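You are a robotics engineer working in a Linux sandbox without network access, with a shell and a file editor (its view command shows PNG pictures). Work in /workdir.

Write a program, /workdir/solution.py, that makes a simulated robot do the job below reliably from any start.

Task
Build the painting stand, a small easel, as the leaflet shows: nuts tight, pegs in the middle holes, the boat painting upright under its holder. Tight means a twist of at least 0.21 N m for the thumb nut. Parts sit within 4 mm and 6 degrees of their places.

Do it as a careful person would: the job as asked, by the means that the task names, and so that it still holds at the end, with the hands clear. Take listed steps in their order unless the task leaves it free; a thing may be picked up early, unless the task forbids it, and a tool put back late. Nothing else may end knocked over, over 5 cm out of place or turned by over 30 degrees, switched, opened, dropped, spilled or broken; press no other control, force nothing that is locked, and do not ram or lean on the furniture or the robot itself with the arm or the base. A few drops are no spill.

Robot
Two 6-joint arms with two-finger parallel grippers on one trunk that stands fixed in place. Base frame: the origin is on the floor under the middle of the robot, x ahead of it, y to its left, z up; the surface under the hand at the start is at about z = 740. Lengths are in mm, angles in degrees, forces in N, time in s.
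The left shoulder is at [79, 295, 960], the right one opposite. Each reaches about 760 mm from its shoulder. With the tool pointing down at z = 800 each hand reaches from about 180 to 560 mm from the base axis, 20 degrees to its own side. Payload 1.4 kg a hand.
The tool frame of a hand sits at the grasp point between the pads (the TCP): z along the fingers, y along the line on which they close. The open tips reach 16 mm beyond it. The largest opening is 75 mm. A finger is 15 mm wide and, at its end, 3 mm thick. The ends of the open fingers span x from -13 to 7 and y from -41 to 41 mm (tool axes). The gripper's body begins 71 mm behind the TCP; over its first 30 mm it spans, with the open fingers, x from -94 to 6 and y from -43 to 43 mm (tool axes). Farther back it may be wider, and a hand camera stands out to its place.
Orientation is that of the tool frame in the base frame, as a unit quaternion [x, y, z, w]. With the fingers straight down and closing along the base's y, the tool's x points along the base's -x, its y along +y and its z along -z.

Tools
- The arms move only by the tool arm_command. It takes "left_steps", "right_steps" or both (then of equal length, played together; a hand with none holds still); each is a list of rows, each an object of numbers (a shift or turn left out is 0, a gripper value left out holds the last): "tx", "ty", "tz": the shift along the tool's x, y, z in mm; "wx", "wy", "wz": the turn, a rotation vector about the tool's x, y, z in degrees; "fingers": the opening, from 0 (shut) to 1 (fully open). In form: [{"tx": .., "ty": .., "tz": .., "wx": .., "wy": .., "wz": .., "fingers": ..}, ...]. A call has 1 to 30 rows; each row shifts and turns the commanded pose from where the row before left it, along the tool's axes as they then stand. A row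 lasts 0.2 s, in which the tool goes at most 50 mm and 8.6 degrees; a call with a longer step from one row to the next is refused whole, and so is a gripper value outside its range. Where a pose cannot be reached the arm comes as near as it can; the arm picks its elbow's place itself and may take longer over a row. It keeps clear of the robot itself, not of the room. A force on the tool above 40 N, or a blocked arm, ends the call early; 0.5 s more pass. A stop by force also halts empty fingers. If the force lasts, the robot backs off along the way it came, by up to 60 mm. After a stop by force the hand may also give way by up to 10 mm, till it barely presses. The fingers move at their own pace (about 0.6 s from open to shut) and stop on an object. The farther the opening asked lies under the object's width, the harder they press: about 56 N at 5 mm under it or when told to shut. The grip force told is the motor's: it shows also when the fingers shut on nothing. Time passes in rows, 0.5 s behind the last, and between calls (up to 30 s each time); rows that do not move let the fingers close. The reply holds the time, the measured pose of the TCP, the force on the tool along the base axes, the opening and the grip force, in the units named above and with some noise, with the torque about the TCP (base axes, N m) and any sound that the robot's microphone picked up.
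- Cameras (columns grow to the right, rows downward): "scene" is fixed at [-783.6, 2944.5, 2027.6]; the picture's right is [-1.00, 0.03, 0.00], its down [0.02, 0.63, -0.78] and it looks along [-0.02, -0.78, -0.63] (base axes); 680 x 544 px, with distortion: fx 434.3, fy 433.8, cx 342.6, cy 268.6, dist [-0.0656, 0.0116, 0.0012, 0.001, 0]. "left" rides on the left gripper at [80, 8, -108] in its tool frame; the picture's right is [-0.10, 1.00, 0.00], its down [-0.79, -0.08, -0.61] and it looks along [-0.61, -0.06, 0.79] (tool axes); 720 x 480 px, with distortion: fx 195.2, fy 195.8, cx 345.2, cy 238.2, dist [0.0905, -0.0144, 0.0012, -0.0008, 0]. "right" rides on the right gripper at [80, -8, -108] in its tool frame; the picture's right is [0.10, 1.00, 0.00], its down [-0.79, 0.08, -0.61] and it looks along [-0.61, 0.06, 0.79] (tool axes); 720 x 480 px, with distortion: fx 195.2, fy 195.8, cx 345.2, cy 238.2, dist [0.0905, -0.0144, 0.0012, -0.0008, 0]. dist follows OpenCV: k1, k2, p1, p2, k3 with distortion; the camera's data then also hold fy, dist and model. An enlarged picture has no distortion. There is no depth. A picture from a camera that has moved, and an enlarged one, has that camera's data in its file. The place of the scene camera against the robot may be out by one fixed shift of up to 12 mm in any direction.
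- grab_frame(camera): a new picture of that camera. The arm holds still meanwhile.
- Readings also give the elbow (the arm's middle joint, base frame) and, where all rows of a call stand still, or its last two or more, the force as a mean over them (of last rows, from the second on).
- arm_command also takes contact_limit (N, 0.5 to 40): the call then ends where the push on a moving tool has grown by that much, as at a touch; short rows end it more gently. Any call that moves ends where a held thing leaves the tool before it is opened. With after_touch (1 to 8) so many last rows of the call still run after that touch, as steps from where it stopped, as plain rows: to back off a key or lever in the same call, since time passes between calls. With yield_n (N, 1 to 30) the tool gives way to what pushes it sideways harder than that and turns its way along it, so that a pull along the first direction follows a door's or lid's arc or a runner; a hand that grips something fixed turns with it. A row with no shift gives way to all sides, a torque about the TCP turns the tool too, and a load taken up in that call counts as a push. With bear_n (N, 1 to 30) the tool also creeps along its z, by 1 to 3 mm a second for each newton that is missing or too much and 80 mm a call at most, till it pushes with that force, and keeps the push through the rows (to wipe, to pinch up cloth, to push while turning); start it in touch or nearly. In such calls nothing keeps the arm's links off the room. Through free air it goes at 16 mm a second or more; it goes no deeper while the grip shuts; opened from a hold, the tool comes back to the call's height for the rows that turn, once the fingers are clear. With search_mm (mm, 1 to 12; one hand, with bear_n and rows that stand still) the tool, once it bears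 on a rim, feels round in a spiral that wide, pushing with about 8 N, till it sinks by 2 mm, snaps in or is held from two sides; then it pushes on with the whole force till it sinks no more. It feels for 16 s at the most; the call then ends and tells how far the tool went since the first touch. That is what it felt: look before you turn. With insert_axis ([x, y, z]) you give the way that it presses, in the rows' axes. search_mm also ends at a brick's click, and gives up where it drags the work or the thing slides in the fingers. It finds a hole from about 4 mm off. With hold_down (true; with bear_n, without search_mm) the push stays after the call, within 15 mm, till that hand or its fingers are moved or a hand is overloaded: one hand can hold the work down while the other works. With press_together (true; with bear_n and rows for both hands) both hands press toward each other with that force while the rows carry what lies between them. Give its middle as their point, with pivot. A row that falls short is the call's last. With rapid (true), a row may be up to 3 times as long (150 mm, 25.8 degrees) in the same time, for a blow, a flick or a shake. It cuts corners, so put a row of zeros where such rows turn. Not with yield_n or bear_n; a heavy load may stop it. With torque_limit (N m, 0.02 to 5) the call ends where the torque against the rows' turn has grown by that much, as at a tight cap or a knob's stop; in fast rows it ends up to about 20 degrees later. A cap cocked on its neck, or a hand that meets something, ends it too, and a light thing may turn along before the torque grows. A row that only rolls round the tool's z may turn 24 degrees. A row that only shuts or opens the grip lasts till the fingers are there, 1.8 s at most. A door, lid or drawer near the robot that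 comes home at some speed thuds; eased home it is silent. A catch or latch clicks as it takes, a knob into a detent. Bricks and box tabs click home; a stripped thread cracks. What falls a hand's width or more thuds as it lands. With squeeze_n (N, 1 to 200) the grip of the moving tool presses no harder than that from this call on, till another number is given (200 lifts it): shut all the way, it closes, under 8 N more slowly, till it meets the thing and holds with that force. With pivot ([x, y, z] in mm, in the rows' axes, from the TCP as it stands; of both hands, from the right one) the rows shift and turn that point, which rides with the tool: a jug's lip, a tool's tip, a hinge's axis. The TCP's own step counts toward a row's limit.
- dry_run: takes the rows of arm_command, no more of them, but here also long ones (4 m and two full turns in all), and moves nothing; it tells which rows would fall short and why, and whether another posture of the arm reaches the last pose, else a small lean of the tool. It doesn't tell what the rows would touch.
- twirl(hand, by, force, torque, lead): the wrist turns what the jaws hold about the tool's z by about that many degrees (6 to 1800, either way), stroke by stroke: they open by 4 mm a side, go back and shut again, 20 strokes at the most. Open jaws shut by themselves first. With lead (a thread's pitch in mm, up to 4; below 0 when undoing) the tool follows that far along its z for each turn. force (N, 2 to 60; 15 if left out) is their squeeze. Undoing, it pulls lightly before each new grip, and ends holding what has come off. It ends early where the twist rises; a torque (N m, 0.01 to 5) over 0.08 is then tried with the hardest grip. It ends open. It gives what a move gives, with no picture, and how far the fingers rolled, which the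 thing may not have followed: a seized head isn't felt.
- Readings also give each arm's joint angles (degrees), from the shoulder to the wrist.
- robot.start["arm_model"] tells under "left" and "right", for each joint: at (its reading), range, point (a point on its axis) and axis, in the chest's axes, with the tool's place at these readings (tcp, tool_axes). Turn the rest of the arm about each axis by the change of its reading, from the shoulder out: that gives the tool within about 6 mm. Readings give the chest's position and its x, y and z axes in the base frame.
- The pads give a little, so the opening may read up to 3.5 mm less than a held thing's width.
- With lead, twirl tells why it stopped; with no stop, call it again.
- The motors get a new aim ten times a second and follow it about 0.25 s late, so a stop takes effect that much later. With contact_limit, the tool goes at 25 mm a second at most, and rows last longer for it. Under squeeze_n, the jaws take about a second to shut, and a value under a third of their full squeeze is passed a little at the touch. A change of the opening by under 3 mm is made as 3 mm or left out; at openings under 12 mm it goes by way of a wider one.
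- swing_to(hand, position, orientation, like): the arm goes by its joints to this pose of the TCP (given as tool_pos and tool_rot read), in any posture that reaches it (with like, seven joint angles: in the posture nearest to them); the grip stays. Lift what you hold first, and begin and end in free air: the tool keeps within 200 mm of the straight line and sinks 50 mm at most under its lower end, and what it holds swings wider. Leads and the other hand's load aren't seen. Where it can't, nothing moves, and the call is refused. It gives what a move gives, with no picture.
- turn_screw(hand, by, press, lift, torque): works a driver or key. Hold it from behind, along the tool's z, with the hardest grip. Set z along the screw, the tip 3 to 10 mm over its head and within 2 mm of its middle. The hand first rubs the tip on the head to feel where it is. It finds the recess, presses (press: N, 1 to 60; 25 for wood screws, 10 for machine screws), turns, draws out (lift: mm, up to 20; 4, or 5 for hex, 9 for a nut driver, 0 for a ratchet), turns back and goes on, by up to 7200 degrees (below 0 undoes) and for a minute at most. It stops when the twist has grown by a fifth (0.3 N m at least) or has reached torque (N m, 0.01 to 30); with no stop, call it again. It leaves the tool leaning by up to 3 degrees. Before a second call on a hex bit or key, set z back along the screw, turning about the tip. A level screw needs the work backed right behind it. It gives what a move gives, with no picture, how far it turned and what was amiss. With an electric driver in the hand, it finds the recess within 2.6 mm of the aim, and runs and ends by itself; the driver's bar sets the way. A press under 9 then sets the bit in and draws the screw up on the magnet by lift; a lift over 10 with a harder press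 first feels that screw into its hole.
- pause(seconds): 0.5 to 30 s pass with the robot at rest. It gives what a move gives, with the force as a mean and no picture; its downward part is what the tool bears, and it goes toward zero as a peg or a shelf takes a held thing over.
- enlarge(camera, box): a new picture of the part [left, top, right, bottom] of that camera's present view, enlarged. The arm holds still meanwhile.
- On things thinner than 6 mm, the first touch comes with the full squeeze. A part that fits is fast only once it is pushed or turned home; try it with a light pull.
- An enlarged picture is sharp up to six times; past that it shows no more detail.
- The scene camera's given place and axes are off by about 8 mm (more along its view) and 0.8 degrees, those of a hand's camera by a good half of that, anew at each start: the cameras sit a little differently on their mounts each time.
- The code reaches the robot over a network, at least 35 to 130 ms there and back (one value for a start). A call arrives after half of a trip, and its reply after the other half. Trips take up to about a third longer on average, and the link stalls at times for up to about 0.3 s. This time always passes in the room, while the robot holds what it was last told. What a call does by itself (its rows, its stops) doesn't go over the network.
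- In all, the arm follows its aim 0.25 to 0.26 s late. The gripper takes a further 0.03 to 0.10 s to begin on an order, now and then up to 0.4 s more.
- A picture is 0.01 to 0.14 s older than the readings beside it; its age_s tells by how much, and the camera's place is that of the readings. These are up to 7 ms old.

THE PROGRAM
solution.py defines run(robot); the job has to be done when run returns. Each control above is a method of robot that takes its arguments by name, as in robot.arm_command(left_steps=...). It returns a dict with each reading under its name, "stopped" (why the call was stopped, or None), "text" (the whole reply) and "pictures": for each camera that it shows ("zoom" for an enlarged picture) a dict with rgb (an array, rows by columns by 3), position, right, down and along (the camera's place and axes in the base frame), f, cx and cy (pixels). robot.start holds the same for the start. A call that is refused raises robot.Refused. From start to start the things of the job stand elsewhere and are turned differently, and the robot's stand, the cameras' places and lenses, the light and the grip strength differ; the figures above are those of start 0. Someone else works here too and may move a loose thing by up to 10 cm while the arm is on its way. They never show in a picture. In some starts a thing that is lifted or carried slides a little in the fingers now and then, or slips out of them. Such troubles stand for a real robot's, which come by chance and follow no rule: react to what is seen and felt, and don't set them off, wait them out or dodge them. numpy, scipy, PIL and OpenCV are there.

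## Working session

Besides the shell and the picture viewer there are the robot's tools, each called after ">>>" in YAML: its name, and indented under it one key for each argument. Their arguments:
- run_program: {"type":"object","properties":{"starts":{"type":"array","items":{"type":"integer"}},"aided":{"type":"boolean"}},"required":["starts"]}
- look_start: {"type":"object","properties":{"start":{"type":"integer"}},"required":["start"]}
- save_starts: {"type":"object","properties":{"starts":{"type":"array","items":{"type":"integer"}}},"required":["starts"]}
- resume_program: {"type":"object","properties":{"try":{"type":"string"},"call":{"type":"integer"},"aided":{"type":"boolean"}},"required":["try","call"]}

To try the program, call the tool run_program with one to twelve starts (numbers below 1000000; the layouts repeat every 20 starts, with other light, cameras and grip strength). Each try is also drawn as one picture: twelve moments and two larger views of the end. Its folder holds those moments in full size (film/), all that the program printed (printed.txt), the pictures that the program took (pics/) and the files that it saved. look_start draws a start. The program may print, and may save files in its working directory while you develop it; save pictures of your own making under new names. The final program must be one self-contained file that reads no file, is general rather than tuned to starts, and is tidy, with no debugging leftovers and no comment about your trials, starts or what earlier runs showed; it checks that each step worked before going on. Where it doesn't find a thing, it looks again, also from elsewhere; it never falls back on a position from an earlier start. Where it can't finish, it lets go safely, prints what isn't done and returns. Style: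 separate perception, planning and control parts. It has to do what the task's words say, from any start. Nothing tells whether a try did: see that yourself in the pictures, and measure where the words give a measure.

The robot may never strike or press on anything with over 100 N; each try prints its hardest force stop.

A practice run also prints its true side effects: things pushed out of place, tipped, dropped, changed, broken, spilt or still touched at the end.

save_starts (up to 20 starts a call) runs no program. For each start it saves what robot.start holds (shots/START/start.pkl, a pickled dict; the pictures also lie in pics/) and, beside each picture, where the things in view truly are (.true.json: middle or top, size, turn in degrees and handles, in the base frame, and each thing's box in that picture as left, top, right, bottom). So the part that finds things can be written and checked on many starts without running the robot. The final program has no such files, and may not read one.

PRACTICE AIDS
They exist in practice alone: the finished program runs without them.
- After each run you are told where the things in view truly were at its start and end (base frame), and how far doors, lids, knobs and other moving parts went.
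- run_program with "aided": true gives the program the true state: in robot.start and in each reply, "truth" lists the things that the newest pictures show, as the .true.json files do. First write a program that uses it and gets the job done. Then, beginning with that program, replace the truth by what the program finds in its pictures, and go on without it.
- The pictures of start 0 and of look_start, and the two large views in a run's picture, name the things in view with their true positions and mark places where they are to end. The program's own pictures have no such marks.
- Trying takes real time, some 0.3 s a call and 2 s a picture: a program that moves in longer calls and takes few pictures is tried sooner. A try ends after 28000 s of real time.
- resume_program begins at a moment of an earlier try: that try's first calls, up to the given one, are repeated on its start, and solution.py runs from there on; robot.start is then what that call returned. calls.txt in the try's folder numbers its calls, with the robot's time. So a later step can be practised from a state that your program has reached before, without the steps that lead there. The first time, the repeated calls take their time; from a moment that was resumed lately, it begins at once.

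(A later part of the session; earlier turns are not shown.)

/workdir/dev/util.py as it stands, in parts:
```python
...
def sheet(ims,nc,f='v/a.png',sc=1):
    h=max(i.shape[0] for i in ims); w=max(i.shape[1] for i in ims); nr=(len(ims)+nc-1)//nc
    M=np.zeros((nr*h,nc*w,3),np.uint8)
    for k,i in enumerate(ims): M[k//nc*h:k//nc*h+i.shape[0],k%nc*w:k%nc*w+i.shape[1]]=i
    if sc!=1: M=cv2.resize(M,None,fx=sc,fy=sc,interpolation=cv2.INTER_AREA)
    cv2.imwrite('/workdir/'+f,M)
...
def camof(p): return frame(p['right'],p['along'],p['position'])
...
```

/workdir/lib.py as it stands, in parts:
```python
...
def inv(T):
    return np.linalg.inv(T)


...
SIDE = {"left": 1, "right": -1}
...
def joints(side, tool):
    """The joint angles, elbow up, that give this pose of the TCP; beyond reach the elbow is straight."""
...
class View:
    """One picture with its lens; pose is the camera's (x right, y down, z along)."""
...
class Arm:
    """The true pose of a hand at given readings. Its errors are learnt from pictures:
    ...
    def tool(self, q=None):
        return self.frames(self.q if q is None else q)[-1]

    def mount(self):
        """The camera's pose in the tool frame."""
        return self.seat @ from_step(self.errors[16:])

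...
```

>>> run_program:
  starts: [21,22,24,25,27,28,29,30,33,34,35,37]

```text
start 21: the program ran to its end; ended at 28 s after 22 calls; force stops 0; side effects: none; picture: runs/012_start21/film.png
truly, at the start (base frame, mm): easel base middle [445.0, -19.0, 775.0], turned 176.0 degrees; easel upright middle [275.0, 339.0, 749.0], turned 10.0 degrees; ledge peg middle [263.0, -185.0, 758.0], turned -95.0 degrees; easel upright middle [349.0, 294.0, 749.0], turned -4.0 degrees; ledge peg middle [258.0, -246.0, 758.0], turned -95.0 degrees; easel mast middle [200.0, 354.0, 746.0], turned 4.0 degrees; cross rail middle [412.0, 327.0, 747.0], turned -90.0 degrees; canvas ledge middle [473.0, 302.0, 755.0], turned -94.0 degrees; canvas holder middle [370.0, -428.0, 751.0], turned -78.0 degrees; boat painting middle [461.0, -310.0, 836.0], turned -74.0 degrees; thumb nut middle [268.0, 69.0, 747.0], turned -123.0 degrees; thumb nut middle [282.0, -301.0, 747.0], turned -21.0 degrees; peg rest middle [256.0, -215.0, 749.0], turned -95.0 degrees; slotted rest middle [461.0, -310.0, 755.0], turned -74.0 degrees
truly, at the end (base frame, mm): easel base middle [445.0, -19.0, 775.0], turned 176.0 degrees; easel upright middle [275.0, 339.0, 749.0], turned 10.0 degrees; ledge peg middle [263.0, -185.0, 758.0], turned -95.0 degrees; easel upright middle [349.0, 294.0, 749.0], turned -4.0 degrees; ledge peg middle [258.0, -246.0, 758.0], turned -95.0 degrees; easel mast middle [200.0, 354.0, 746.0], turned 4.0 degrees; cross rail middle [412.0, 327.0, 747.0], turned -90.0 degrees; canvas ledge middle [473.0, 302.0, 755.0], turned -94.0 degrees; canvas holder middle [370.0, -428.0, 751.0], turned -78.0 degrees; boat painting middle [461.0, -310.0,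 836.0], turned -74.0 degrees; thumb nut middle [268.0, 69.0, 747.0], turned -123.0 degrees; thumb nut middle [282.0, -301.0, 747.0], turned -21.0 degrees; peg rest middle [256.0, -215.0, 749.0], turned -95.0 degrees; slotted rest middle [461.0, -310.0, 755.0], turned -74.0 degrees; leaflet middle [675.0, 372.0, 873.0], turned -74.0 degrees

start 22: the program ran to its end; ended at 27 s after 22 calls; force stops 0; side effects: none; picture: runs/012_start22/film.png
truly, at the start (base frame, mm): easel base middle [462.0, 46.0, 775.0], turned -179.0 degrees; easel upright middle [394.0, 341.0, 749.0], turned -1.0 degrees; ledge peg middle [526.0, -182.0, 758.0], turned -86.0 degrees; easel upright middle [450.0, 346.0, 749.0], turned -3.0 degrees; ledge peg middle [530.0, -243.0, 758.0], turned -86.0 degrees; easel mast middle [298.0, 368.0, 746.0], turned 4.0 degrees; cross rail middle [502.0, 365.0, 747.0], turned -92.0 degrees; canvas ledge middle [565.0, 345.0, 755.0], turned -93.0 degrees; canvas holder middle [332.0, -215.0, 751.0], turned -122.0 degrees; boat painting middle [657.0, -262.0, 836.0], turned -90.0 degrees; thumb nut middle [394.0, -342.0, 747.0], turned -104.0 degrees; peg rest middle [524.0, -213.0, 749.0], turned -86.0 degrees
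truly, at the end (base frame, mm): easel base middle [462.0, 46.0, 775.0], turned -179.0 degrees; easel upright middle [394.0, 341.0, 749.0], turned -1.0 degrees; ledge peg middle [526.0, -182.0, 758.0], turned -86.0 degrees; easel upright middle [450.0, 346.0, 749.0], turned -3.0 degrees; ledge peg middle [530.0, -243.0, 758.0], turned -86.0 degrees; easel mast middle [298.0, 368.0, 746.0], turned 4.0 degrees; cross rail middle [502.0, 365.0, 747.0], turned -92.0 degrees; canvas ledge middle [565.0, 345.0, 755.0], turned -93.0 degrees; canvas holder middle [332.0, -215.0, 751.0], turned -122.0 degrees; boat painting middle [657.0, -262.0, 836.0], turned -90.0 degrees; thumb nut middle [675.0, -30.0, 747.0], turned 89.0 degrees; thumb nut middle [394.0, -342.0, 747.0], turned -104.0 degrees; peg rest middle [524.0, -213.0, 749.0], turned -86.0 degrees

start 24: the program ran to its end; ended at 27 s after 22 calls; force stops 0; side effects: none; picture: runs/012_start24/film.png
truly, at the start (base frame, mm): easel base middle [406.0, 44.0, 775.0], turned 98.0 degrees; easel upright middle [278.0, 350.0, 749.0], turned 1.0 degrees; ledge peg middle [298.0, -162.0, 758.0], turned -87.0 degrees; easel upright middle [323.0, 343.0, 749.0], turned 2.0 degrees; ledge peg middle [301.0, -223.0, 758.0], turned -87.0 degrees; easel mast middle [204.0, 387.0, 746.0], turned 3.0 degrees; cross rail middle [375.0, 340.0, 747.0], turned -92.0 degrees; canvas ledge middle [460.0, 343.0, 755.0], turned -93.0 degrees; canvas holder middle [256.0, -371.0, 751.0], turned 89.0 degrees; boat painting middle [498.0, -240.0, 836.0], turned -101.0 degrees; thumb nut middle [218.0, 152.0, 747.0], turned -11.0 degrees; thumb nut middle [401.0, -287.0, 747.0], turned -65.0 degrees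; peg rest middle [295.0, -192.0, 749.0], turned -87.0 degrees; slotted rest middle [498.0, -240.0, 755.0], turned -101.0 degrees; leaflet middle [690.0, 331.0, 873.0], turned -81.0 degrees
truly, at the end (base frame, mm): easel base middle [406.0, 44.0, 775.0], turned 98.0 degrees; easel upright middle [278.0, 350.0, 749.0], turned 1.0 degrees; ledge peg middle [298.0, -162.0, 758.0], turned -87.0 degrees; easel upright middle [323.0, 343.0, 749.0], turned 2.0 degrees; ledge peg middle [301.0, -223.0, 758.0], turned -87.0 degrees; easel mast middle [204.0, 387.0, 746.0], turned 3.0 degrees; cross rail middle [375.0, 340.0, 747.0], turned -92.0 degrees; canvas ledge middle [460.0, 343.0, 755.0], turned -93.0 degrees; canvas holder middle [256.0, -371.0, 751.0], turned 89.0 degrees; boat painting middle [498.0, -240.0, 836.0], turned -101.0 degrees; thumb nut middle [218.0, 152.0, 747.0], turned -11.0 degrees; thumb nut middle [401.0, -287.0, 747.0], turned -65.0 degrees; peg rest middle [295.0, -192.0, 749.0], turned -87.0 degrees; slotted rest middle [498.0, -240.0, 755.0], turned -101.0 degrees

start 25: the program ran to its end; ended at 26 s after 22 calls; force stops 0; side effects: none; picture: runs/012_start25/film.png
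truly, at the start (base frame, mm): easel base middle [450.0, 92.0, 775.0], turned 89.0 degrees; easel upright middle [340.0, 406.0, 749.0], turned -4.0 degrees; ledge peg middle [414.0, -82.0, 758.0], turned -109.0 degrees; easel upright middle [408.0, 398.0, 749.0], turned 1.0 degrees; ledge peg middle [394.0, -140.0, 758.0], turned -109.0 degrees; easel mast middle [255.0, 369.0, 746.0], turned -8.0 degrees; cross rail middle [449.0, 398.0, 747.0], turned -90.0 degrees; canvas ledge middle [506.0, 411.0, 755.0], turned -88.0 degrees; canvas holder middle [463.0, -238.0, 751.0], turned 114.0 degrees; boat painting middle [639.0, -92.0, 836.0], turned -88.0 degrees; thumb nut middle [256.0, -282.0, 747.0], turned 136.0 degrees; peg rest middle [400.0, -109.0, 749.0], turned -109.0 degrees
truly, at the end (base frame, mm): easel base middle [450.0, 92.0, 775.0], turned 89.0 degrees; easel upright middle [340.0, 406.0, 749.0], turned -4.0 degrees; ledge peg middle [414.0, -82.0, 758.0], turned -109.0 degrees; easel upright middle [408.0, 398.0, 749.0], turned 1.0 degrees; ledge peg middle [394.0, -140.0, 758.0], turned -109.0 degrees; easel mast middle [255.0, 369.0, 746.0], turned -8.0 degrees; cross rail middle [449.0, 398.0, 747.0], turned -90.0 degrees; canvas ledge middle [506.0, 411.0, 755.0], turned -88.0 degrees; canvas holder middle [463.0, -238.0, 751.0], turned 114.0 degrees; boat painting middle [639.0, -92.0, 836.0], turned -88.0 degrees; thumb nut middle [668.0, 8.0, 747.0], turned -147.0 degrees; thumb nut middle [256.0, -282.0, 747.0], turned 136.0 degrees; peg rest middle [400.0, -109.0, 749.0], turned -109.0 degrees

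start 27: the program ran to its end; ended at 30 s after 22 calls; force stops 0; side effects: none; picture: runs/012_start27/film.png
truly, at the start (base frame, mm): easel base middle [309.0, -38.0, 775.0], turned 78.0 degrees; easel upright middle [275.0, 268.0, 749.0], turned -3.0 degrees; ledge peg middle [318.0, -265.0, 758.0], turned -74.0 degrees; easel upright middle [361.0, 325.0, 749.0], turned 8.0 degrees; ledge peg middle [335.0, -323.0, 758.0], turned -74.0 degrees; easel mast middle [219.0, 314.0, 746.0], turned 0.0 degrees; cross rail middle [523.0, 155.0, 747.0], turned -81.0 degrees; canvas ledge middle [429.0, 285.0, 755.0], turned -90.0 degrees; canvas holder middle [409.0, -427.0, 751.0], turned -64.0 degrees; boat painting middle [548.0, -203.0, 836.0], turned -118.0 degrees; thumb nut middle [232.0, -259.0, 747.0], turned -56.0 degrees; thumb nut middle [256.0, -399.0, 747.0], turned -107.0 degrees; peg rest middle [323.0, -295.0, 749.0], turned -74.0 degrees; slotted rest middle [548.0, -203.0, 755.0], turned -118.0 degrees
truly, at the end (base frame, mm): easel base middle [309.0, -38.0, 775.0], turned 78.0 degrees; easel upright middle [275.0, 268.0, 749.0], turned -3.0 degrees; ledge peg middle [318.0, -265.0, 758.0], turned -74.0 degrees; easel upright middle [361.0, 325.0, 749.0], turned 8.0 degrees; ledge peg middle [335.0, -323.0, 758.0], turned -74.0 degrees; easel mast middle [219.0, 314.0, 746.0], turned 0.0 degrees; cross rail middle [523.0, 155.0, 747.0], turned -81.0 degrees; canvas ledge middle [429.0, 285.0, 755.0], turned -90.0 degrees; canvas holder middle [409.0, -427.0, 751.0], turned -64.0 degrees; boat painting middle [548.0, -203.0, 836.0], turned -118.0 degrees; thumb nut middle [232.0, -259.0, 747.0], turned -56.0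 degrees; thumb nut middle [256.0, -399.0, 747.0], turned -107.0 degrees; peg rest middle [323.0, -295.0, 749.0], turned -74.0 degrees; slotted rest middle [548.0, -203.0, 755.0], turned -118.0 degrees

start 28: the program ran to its end; ended at 29 s after 22 calls; force stops 0; side effects: none; picture: runs/012_start28/film.png
truly, at the start (base frame, mm): easel base middle [328.0, -30.0, 775.0], turned 17.0 degrees; easel upright middle [279.0, 302.0, 749.0], turned 1.0 degrees; ledge peg middle [432.0, -234.0, 758.0], turned -66.0 degrees; easel upright middle [334.0, 281.0, 749.0], turned -6.0 degrees; ledge peg middle [456.0, -290.0, 758.0], turned -66.0 degrees; easel mast middle [205.0, 305.0, 746.0], turned 11.0 degrees; cross rail middle [409.0, 283.0, 747.0], turned 88.0 degrees; canvas ledge middle [488.0, 299.0, 755.0], turned -81.0 degrees; canvas holder middle [336.0, -524.0, 751.0], turned -157.0 degrees; boat painting middle [557.0, -189.0, 836.0], turned -86.0 degrees; thumb nut middle [253.0, -278.0, 747.0], turned -149.0 degrees; thumb nut middle [470.0, -350.0, 747.0], turned 178.0 degrees; peg rest middle [440.0, -264.0, 749.0], turned -66.0 degrees; slotted rest middle [557.0, -189.0, 755.0], turned -86.0 degrees; leaflet middle [690.0, 252.0, 873.0], turned -84.0 degrees
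truly, at the end (base frame, mm): easel base middle [328.0, -30.0, 775.0], turned 17.0 degrees; easel upright middle [279.0, 302.0, 749.0], turned 1.0 degrees; ledge peg middle [432.0, -234.0, 758.0], turned -66.0 degrees; easel upright middle [334.0, 281.0, 749.0], turned -6.0 degrees; ledge peg middle [456.0, -290.0, 758.0], turned -66.0 degrees; easel mast middle [205.0, 305.0, 746.0], turned 11.0 degrees; cross rail middle [409.0, 283.0, 747.0], turned 88.0 degrees; canvas ledge middle [488.0, 299.0, 755.0], turned -81.0 degrees; canvas holder middle [336.0, -524.0, 751.0], turned -157.0 degrees; boat painting middle [557.0, -189.0, 836.0], turned -86.0 degrees; thumb nut middle [253.0, -278.0, 747.0], turned -149.0 degrees; thumb nut middle [470.0, -350.0, 747.0], turned 178.0 degrees; peg rest middle [440.0, -264.0, 749.0], turned -66.0 degrees; slotted rest middle [557.0, -189.0, 755.0], turned -86.0 degrees

start 29: the program ran to its end; ended at 28 s after 22 calls; force stops 0; side effects: none; picture: runs/012_start29/film.png
truly, at the start (base frame, mm): easel base middle [501.0, -118.0, 775.0], turned 93.0 degrees; easel upright middle [421.0, 224.0, 749.0], turned -6.0 degrees; ledge peg middle [409.0, -289.0, 758.0], turned -87.0 degrees; easel upright middle [490.0, 224.0, 749.0], turned 0.0 degrees; ledge peg middle [412.0, -350.0, 758.0], turned -87.0 degrees; easel mast middle [346.0, 212.0, 746.0], turned -3.0 degrees; cross rail middle [536.0, 235.0, 747.0], turned 94.0 degrees; canvas ledge middle [639.0, 253.0, 755.0], turned -95.0 degrees; canvas holder middle [554.0, -536.0, 751.0], turned 116.0 degrees; boat painting middle [680.0, -321.0, 836.0], turned -80.0 degrees; thumb nut middle [344.0, -73.0, 747.0], turned 97.0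 degrees; thumb nut middle [505.0, -426.0, 747.0], turned 2.0 degrees; peg rest middle [406.0, -319.0, 749.0], turned -87.0 degrees
truly, at the end (base frame, mm): easel base middle [501.0, -118.0, 775.0], turned 93.0 degrees; easel upright middle [421.0, 224.0, 749.0], turned -6.0 degrees; ledge peg middle [409.0, -289.0, 758.0], turned -87.0 degrees; easel upright middle [490.0, 224.0, 749.0], turned 0.0 degrees; ledge peg middle [412.0, -350.0, 758.0], turned -87.0 degrees; easel mast middle [346.0, 212.0, 746.0], turned -3.0 degrees; cross rail middle [536.0, 235.0, 747.0], turned 94.0 degrees; canvas ledge middle [639.0, 253.0, 755.0], turned -95.0 degrees; canvas holder middle [554.0, -536.0, 751.0], turned 116.0 degrees; boat painting middle [680.0, -321.0, 836.0], turned -80.0 degrees; thumb nut middle [344.0, -73.0, 747.0], turned 97.0 degrees; thumb nut middle [505.0, -426.0, 747.0], turned 2.0 degrees; peg rest middle [406.0, -319.0, 749.0], turned -87.0 degrees

start 30: the program ran to its end; ended at 27 s after 22 calls; force stops 0; side effects: none; picture: runs/012_start30/film.png
truly, at the start (base frame, mm): easel base middle [438.0, -50.0, 775.0], turned -86.0 degrees; easel upright middle [327.0, 247.0, 749.0], turned -2.0 degrees; ledge peg middle [397.0, -265.0, 758.0], turned -88.0 degrees; easel upright middle [380.0, 245.0, 749.0], turned 1.0 degrees; ledge peg middle [399.0, -326.0, 758.0], turned -88.0 degrees; easel mast middle [251.0, 206.0, 746.0], turned 9.0 degrees; cross rail middle [430.0, 251.0, 747.0], turned -94.0 degrees; canvas ledge middle [508.0, 241.0, 755.0], turned 91.0 degrees; canvas holder middle [363.0, -515.0, 751.0], turned -113.0 degrees; boat painting middle [627.0, -272.0, 836.0], turned -100.0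 degrees; thumb nut middle [504.0, -276.0, 747.0], turned -79.0 degrees; thumb nut middle [433.0, -430.0, 747.0], turned -51.0 degrees; peg rest middle [394.0, -296.0, 749.0], turned -88.0 degrees
truly, at the end (base frame, mm): easel base middle [438.0, -50.0, 775.0], turned -86.0 degrees; easel upright middle [327.0, 247.0, 749.0], turned -2.0 degrees; ledge peg middle [397.0, -265.0, 758.0], turned -88.0 degrees; easel upright middle [380.0, 245.0, 749.0], turned 1.0 degrees; ledge peg middle [399.0, -326.0, 758.0], turned -88.0 degrees; easel mast middle [251.0, 206.0, 746.0], turned 9.0 degrees; cross rail middle [430.0, 251.0, 747.0], turned -94.0 degrees; canvas ledge middle [508.0, 241.0, 755.0], turned 91.0 degrees; canvas holder middle [363.0, -515.0, 751.0], turned -113.0 degrees; boat painting middle [627.0, -272.0, 836.0], turned -100.0 degrees; thumb nut middle [504.0, -276.0, 747.0], turned -79.0 degrees; thumb nut middle [433.0, -430.0, 747.0], turned -51.0 degrees; peg rest middle [394.0, -296.0, 749.0], turned -88.0 degrees; slotted rest middle [627.0, -272.0, 755.0], turned -100.0 degrees

start 33: the program ran to its end; ended at 27 s after 22 calls; force stops 0; side effects: none; picture: runs/012_start33/film.png
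truly, at the start (base frame, mm): easel base middle [491.0, -129.0, 775.0], turned 79.0 degrees; easel upright middle [440.0, 163.0, 749.0], turned -4.0 degrees; ledge peg middle [500.0, -348.0, 758.0], turned -91.0 degrees; easel upright middle [500.0, 154.0, 749.0], turned -6.0 degrees; ledge peg middle [500.0, -409.0, 758.0], turned -91.0 degrees; easel mast middle [381.0, 225.0, 746.0], turned 0.0 degrees; cross rail middle [559.0, 174.0, 747.0], turned -89.0 degrees; canvas ledge middle [629.0, 168.0, 755.0], turned -83.0 degrees; canvas holder middle [387.0, -519.0, 751.0], turned -14.0 degrees; boat painting middle [641.0, -428.0, 836.0], turned -63.0 degrees; thumb nut middle [337.0, -325.0, 747.0], turned 145.0 degrees; thumb nut middle [648.0, -534.0, 747.0], turned -9.0 degrees; peg rest middle [496.0, -379.0, 749.0], turned -91.0 degrees
truly, at the end (base frame, mm): easel base middle [491.0, -129.0, 775.0], turned 79.0 degrees; easel upright middle [440.0, 163.0, 749.0], turned -4.0 degrees; ledge peg middle [500.0, -348.0, 758.0], turned -91.0 degrees; easel upright middle [500.0, 154.0, 749.0], turned -6.0 degrees; ledge peg middle [500.0, -409.0, 758.0], turned -91.0 degrees; easel mast middle [381.0, 225.0, 746.0], turned 0.0 degrees; cross rail middle [559.0, 174.0, 747.0], turned -89.0 degrees; canvas ledge middle [629.0, 168.0, 755.0], turned -83.0 degrees; canvas holder middle [387.0, -519.0, 751.0], turned -14.0 degrees; boat painting middle [641.0, -428.0, 836.0], turned -63.0 degrees; thumb nut middle [337.0, -325.0, 747.0], turned 145.0 degrees; thumb nut middle [648.0, -534.0, 747.0], turned -9.0 degrees; peg rest middle [496.0, -379.0, 749.0], turned -91.0 degrees; slotted rest middle [641.0, -428.0, 755.0], turned -63.0 degrees

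start 34: the program ran to its end; ended at 29 s after 22 calls; force stops 0; side effects: none; picture: runs/012_start34/film.png
truly, at the start (base frame, mm): easel base middle [380.0, -141.0, 775.0], turned -3.0 degrees; easel upright middle [291.0, 152.0, 749.0], turned -2.0 degrees; ledge peg middle [329.0, -347.0, 758.0], turned -124.0 degrees; easel upright middle [338.0, 170.0, 749.0], turned -2.0 degrees; ledge peg middle [296.0, -397.0, 758.0], turned -124.0 degrees; easel mast middle [206.0, 152.0, 746.0], turned -9.0 degrees; cross rail middle [400.0, 177.0, 747.0], turned -93.0 degrees; canvas ledge middle [471.0, 158.0, 755.0], turned 85.0 degrees; canvas holder middle [201.0, -434.0, 751.0], turned -166.0 degrees; boat painting middle [494.0, -432.0, 836.0], turned -98.0 degrees; thumb nut middle [195.0, -281.0, 747.0], turned -96.0 degrees; thumb nut middle [191.0, -559.0, 747.0], turned 70.0 degrees; peg rest middle [309.0, -369.0, 749.0], turned -124.0 degrees; slotted rest middle [494.0, -432.0, 755.0], turned -98.0 degrees
truly, at the end (base frame, mm): easel base middle [380.0, -141.0, 775.0], turned -3.0 degrees; easel upright middle [291.0, 152.0, 749.0], turned -2.0 degrees; ledge peg middle [329.0, -347.0, 758.0], turned -124.0 degrees; easel upright middle [338.0, 170.0, 749.0], turned -2.0 degrees; ledge peg middle [296.0, -397.0, 758.0], turned -124.0 degrees; easel mast middle [206.0, 152.0, 746.0], turned -9.0 degrees; cross rail middle [400.0, 177.0, 747.0], turned -93.0 degrees; canvas ledge middle [471.0, 158.0, 755.0], turned 85.0 degrees; canvas holder middle [201.0, -434.0, 751.0], turned -166.0 degrees; boat painting middle [494.0, -432.0, 836.0], turned -98.0 degrees; thumb nut middle [195.0, -281.0, 747.0], turned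 -96.0 degrees; thumb nut middle [191.0, -559.0, 747.0], turned 70.0 degrees; peg rest middle [309.0, -369.0, 749.0], turned -124.0 degrees; slotted rest middle [494.0, -432.0, 755.0], turned -98.0 degrees

start 35: the program ran to its end; ended at 30 s after 22 calls; force stops 0; side effects: none; picture: runs/012_start35/film.png
truly, at the start (base frame, mm): easel base middle [352.0, 33.0, 775.0], turned 88.0 degrees; easel upright middle [271.0, 366.0, 749.0], turned 1.0 degrees; ledge peg middle [324.0, -203.0, 758.0], turned -53.0 degrees; easel upright middle [334.0, 305.0, 749.0], turned 3.0 degrees; ledge peg middle [360.0, -252.0, 758.0], turned -53.0 degrees; easel mast middle [214.0, 351.0, 746.0], turned -2.0 degrees; cross rail middle [422.0, 318.0, 747.0], turned 92.0 degrees; canvas ledge middle [521.0, 259.0, 755.0], turned -91.0 degrees; canvas holder middle [389.0, -344.0, 751.0], turned -17.0 degrees; boat painting middle [469.0, -229.0, 836.0], turned -84.0 degrees; thumb nut middle [175.0, -61.0, 747.0], turned -11.0 degrees; thumb nut middle [304.0, -324.0, 747.0], turned 98.0 degrees; peg rest middle [339.0, -230.0, 749.0], turned -53.0 degrees; slotted rest middle [469.0, -229.0, 755.0], turned -84.0 degrees; leaflet middle [718.0, 384.0, 873.0], turned -80.0 degrees
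truly, at the end (base frame, mm): easel base middle [352.0, 33.0, 775.0], turned 88.0 degrees; easel upright middle [271.0, 366.0, 749.0], turned 1.0 degrees; ledge peg middle [324.0, -203.0, 758.0], turned -53.0 degrees; easel upright middle [334.0, 305.0, 749.0], turned 3.0 degrees; ledge peg middle [360.0, -252.0, 758.0], turned -53.0 degrees; easel mast middle [214.0, 351.0, 746.0], turned -2.0 degrees; cross rail middle [422.0, 318.0, 747.0], turned 92.0 degrees; canvas ledge middle [521.0, 259.0, 755.0], turned -91.0 degrees; canvas holder middle [389.0, -344.0, 751.0], turned -17.0 degrees; boat painting middle [469.0, -229.0, 836.0], turned -84.0 degrees; thumb nut middle [175.0, -61.0, 747.0], turned -11.0 degrees; thumb nut middle [304.0, -324.0, 747.0], turned 98.0 degrees; peg rest middle [339.0, -230.0, 749.0], turned -53.0 degrees; slotted rest middle [469.0, -229.0, 755.0], turned -84.0 degrees

start 37: the program ran to its end; ended at 31 s after 22 calls; force stops 0; side effects: none; picture: runs/012_start37/film.png
truly, at the start (base frame, mm): easel base middle [306.0, -144.0, 775.0], turned 169.0 degrees; easel upright middle [263.0, 207.0, 749.0], turned -7.0 degrees; ledge peg middle [350.0, -319.0, 758.0], turned -83.0 degrees; easel upright middle [324.0, 158.0, 749.0], turned 2.0 degrees; ledge peg middle [358.0, -380.0, 758.0], turned -83.0 degrees; easel mast middle [186.0, 227.0, 746.0], turned 0.0 degrees; cross rail middle [381.0, 254.0, 747.0], turned 85.0 degrees; canvas ledge middle [481.0, 212.0, 755.0], turned -96.0 degrees; canvas holder middle [281.0, -539.0, 751.0], turned -119.0 degrees; boat painting middle [489.0, -398.0, 836.0], turned -85.0 degrees; thumb nut middle [241.0, -315.0, 747.0], turned -100.0 degrees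; thumb nut middle [215.0, -385.0, 747.0], turned 55.0 degrees; peg rest middle [350.0, -350.0, 749.0], turned -83.0 degrees; leaflet middle [648.0, 168.0, 873.0], turned -87.0 degrees; slotted rest middle [489.0, -398.0, 755.0], turned -85.0 degrees
truly, at the end (base frame, mm): easel base middle [306.0, -144.0, 775.0], turned 169.0 degrees; easel upright middle [263.0, 207.0, 749.0], turned -7.0 degrees; ledge peg middle [350.0, -319.0, 758.0], turned -83.0 degrees; easel upright middle [324.0, 158.0, 749.0], turned 2.0 degrees; ledge peg middle [358.0, -380.0, 758.0], turned -83.0 degrees; easel mast middle [186.0, 227.0, 746.0], turned 0.0 degrees; cross rail middle [381.0, 254.0, 747.0], turned 85.0 degrees; canvas ledge middle [481.0, 212.0, 755.0], turned -96.0 degrees; canvas holder middle [281.0, -539.0, 751.0], turned -119.0 degrees; boat painting middle [489.0, -398.0, 836.0], turned -85.0 degrees; thumb nut middle [241.0, -315.0, 747.0], turned -100.0 degrees; thumb nut middle [215.0, -385.0, 747.0], turned 55.0 degrees; peg rest middle [350.0, -350.0, 749.0], turned -83.0 degrees; slotted rest middle [489.0, -398.0, 755.0], turned -85.0 degrees
```

```bash
cd /workdir && cat >> dev/util.py <<'E'
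SURV={int(f.split('start')[1].split('/')[0]):f for f in sorted(glob.glob('/workdir/runs/01[12]_start*/log.pkl'))}
def surv(s):
    log,seats=pickle.load(open(SURV[s],'rb')); arms={n:Arm(SIDE[n],seats[n]) for n in SIDE}
    return arms,log
def mkview(arms,l):
    a=arms[l[0]]; a.q=joints(a.side,camof(l[3])@inv(a.seat)); return View(l[3],a.tool()@a.mount())
E
python3 - <<'E'
import sys; sys.path.insert(0,'dev')
from util import *
ims=[]
for s in (22,25,27,29,34,37):
    arms,log=surv(s)
    ims+=[np.ascontiguousarray(log[i][3]['rgb'][::-1,::-1,::-1]) for i in (2,4,9,7)]
sheet(ims,4,sc=.62)
E
```

```text
(no output)
```

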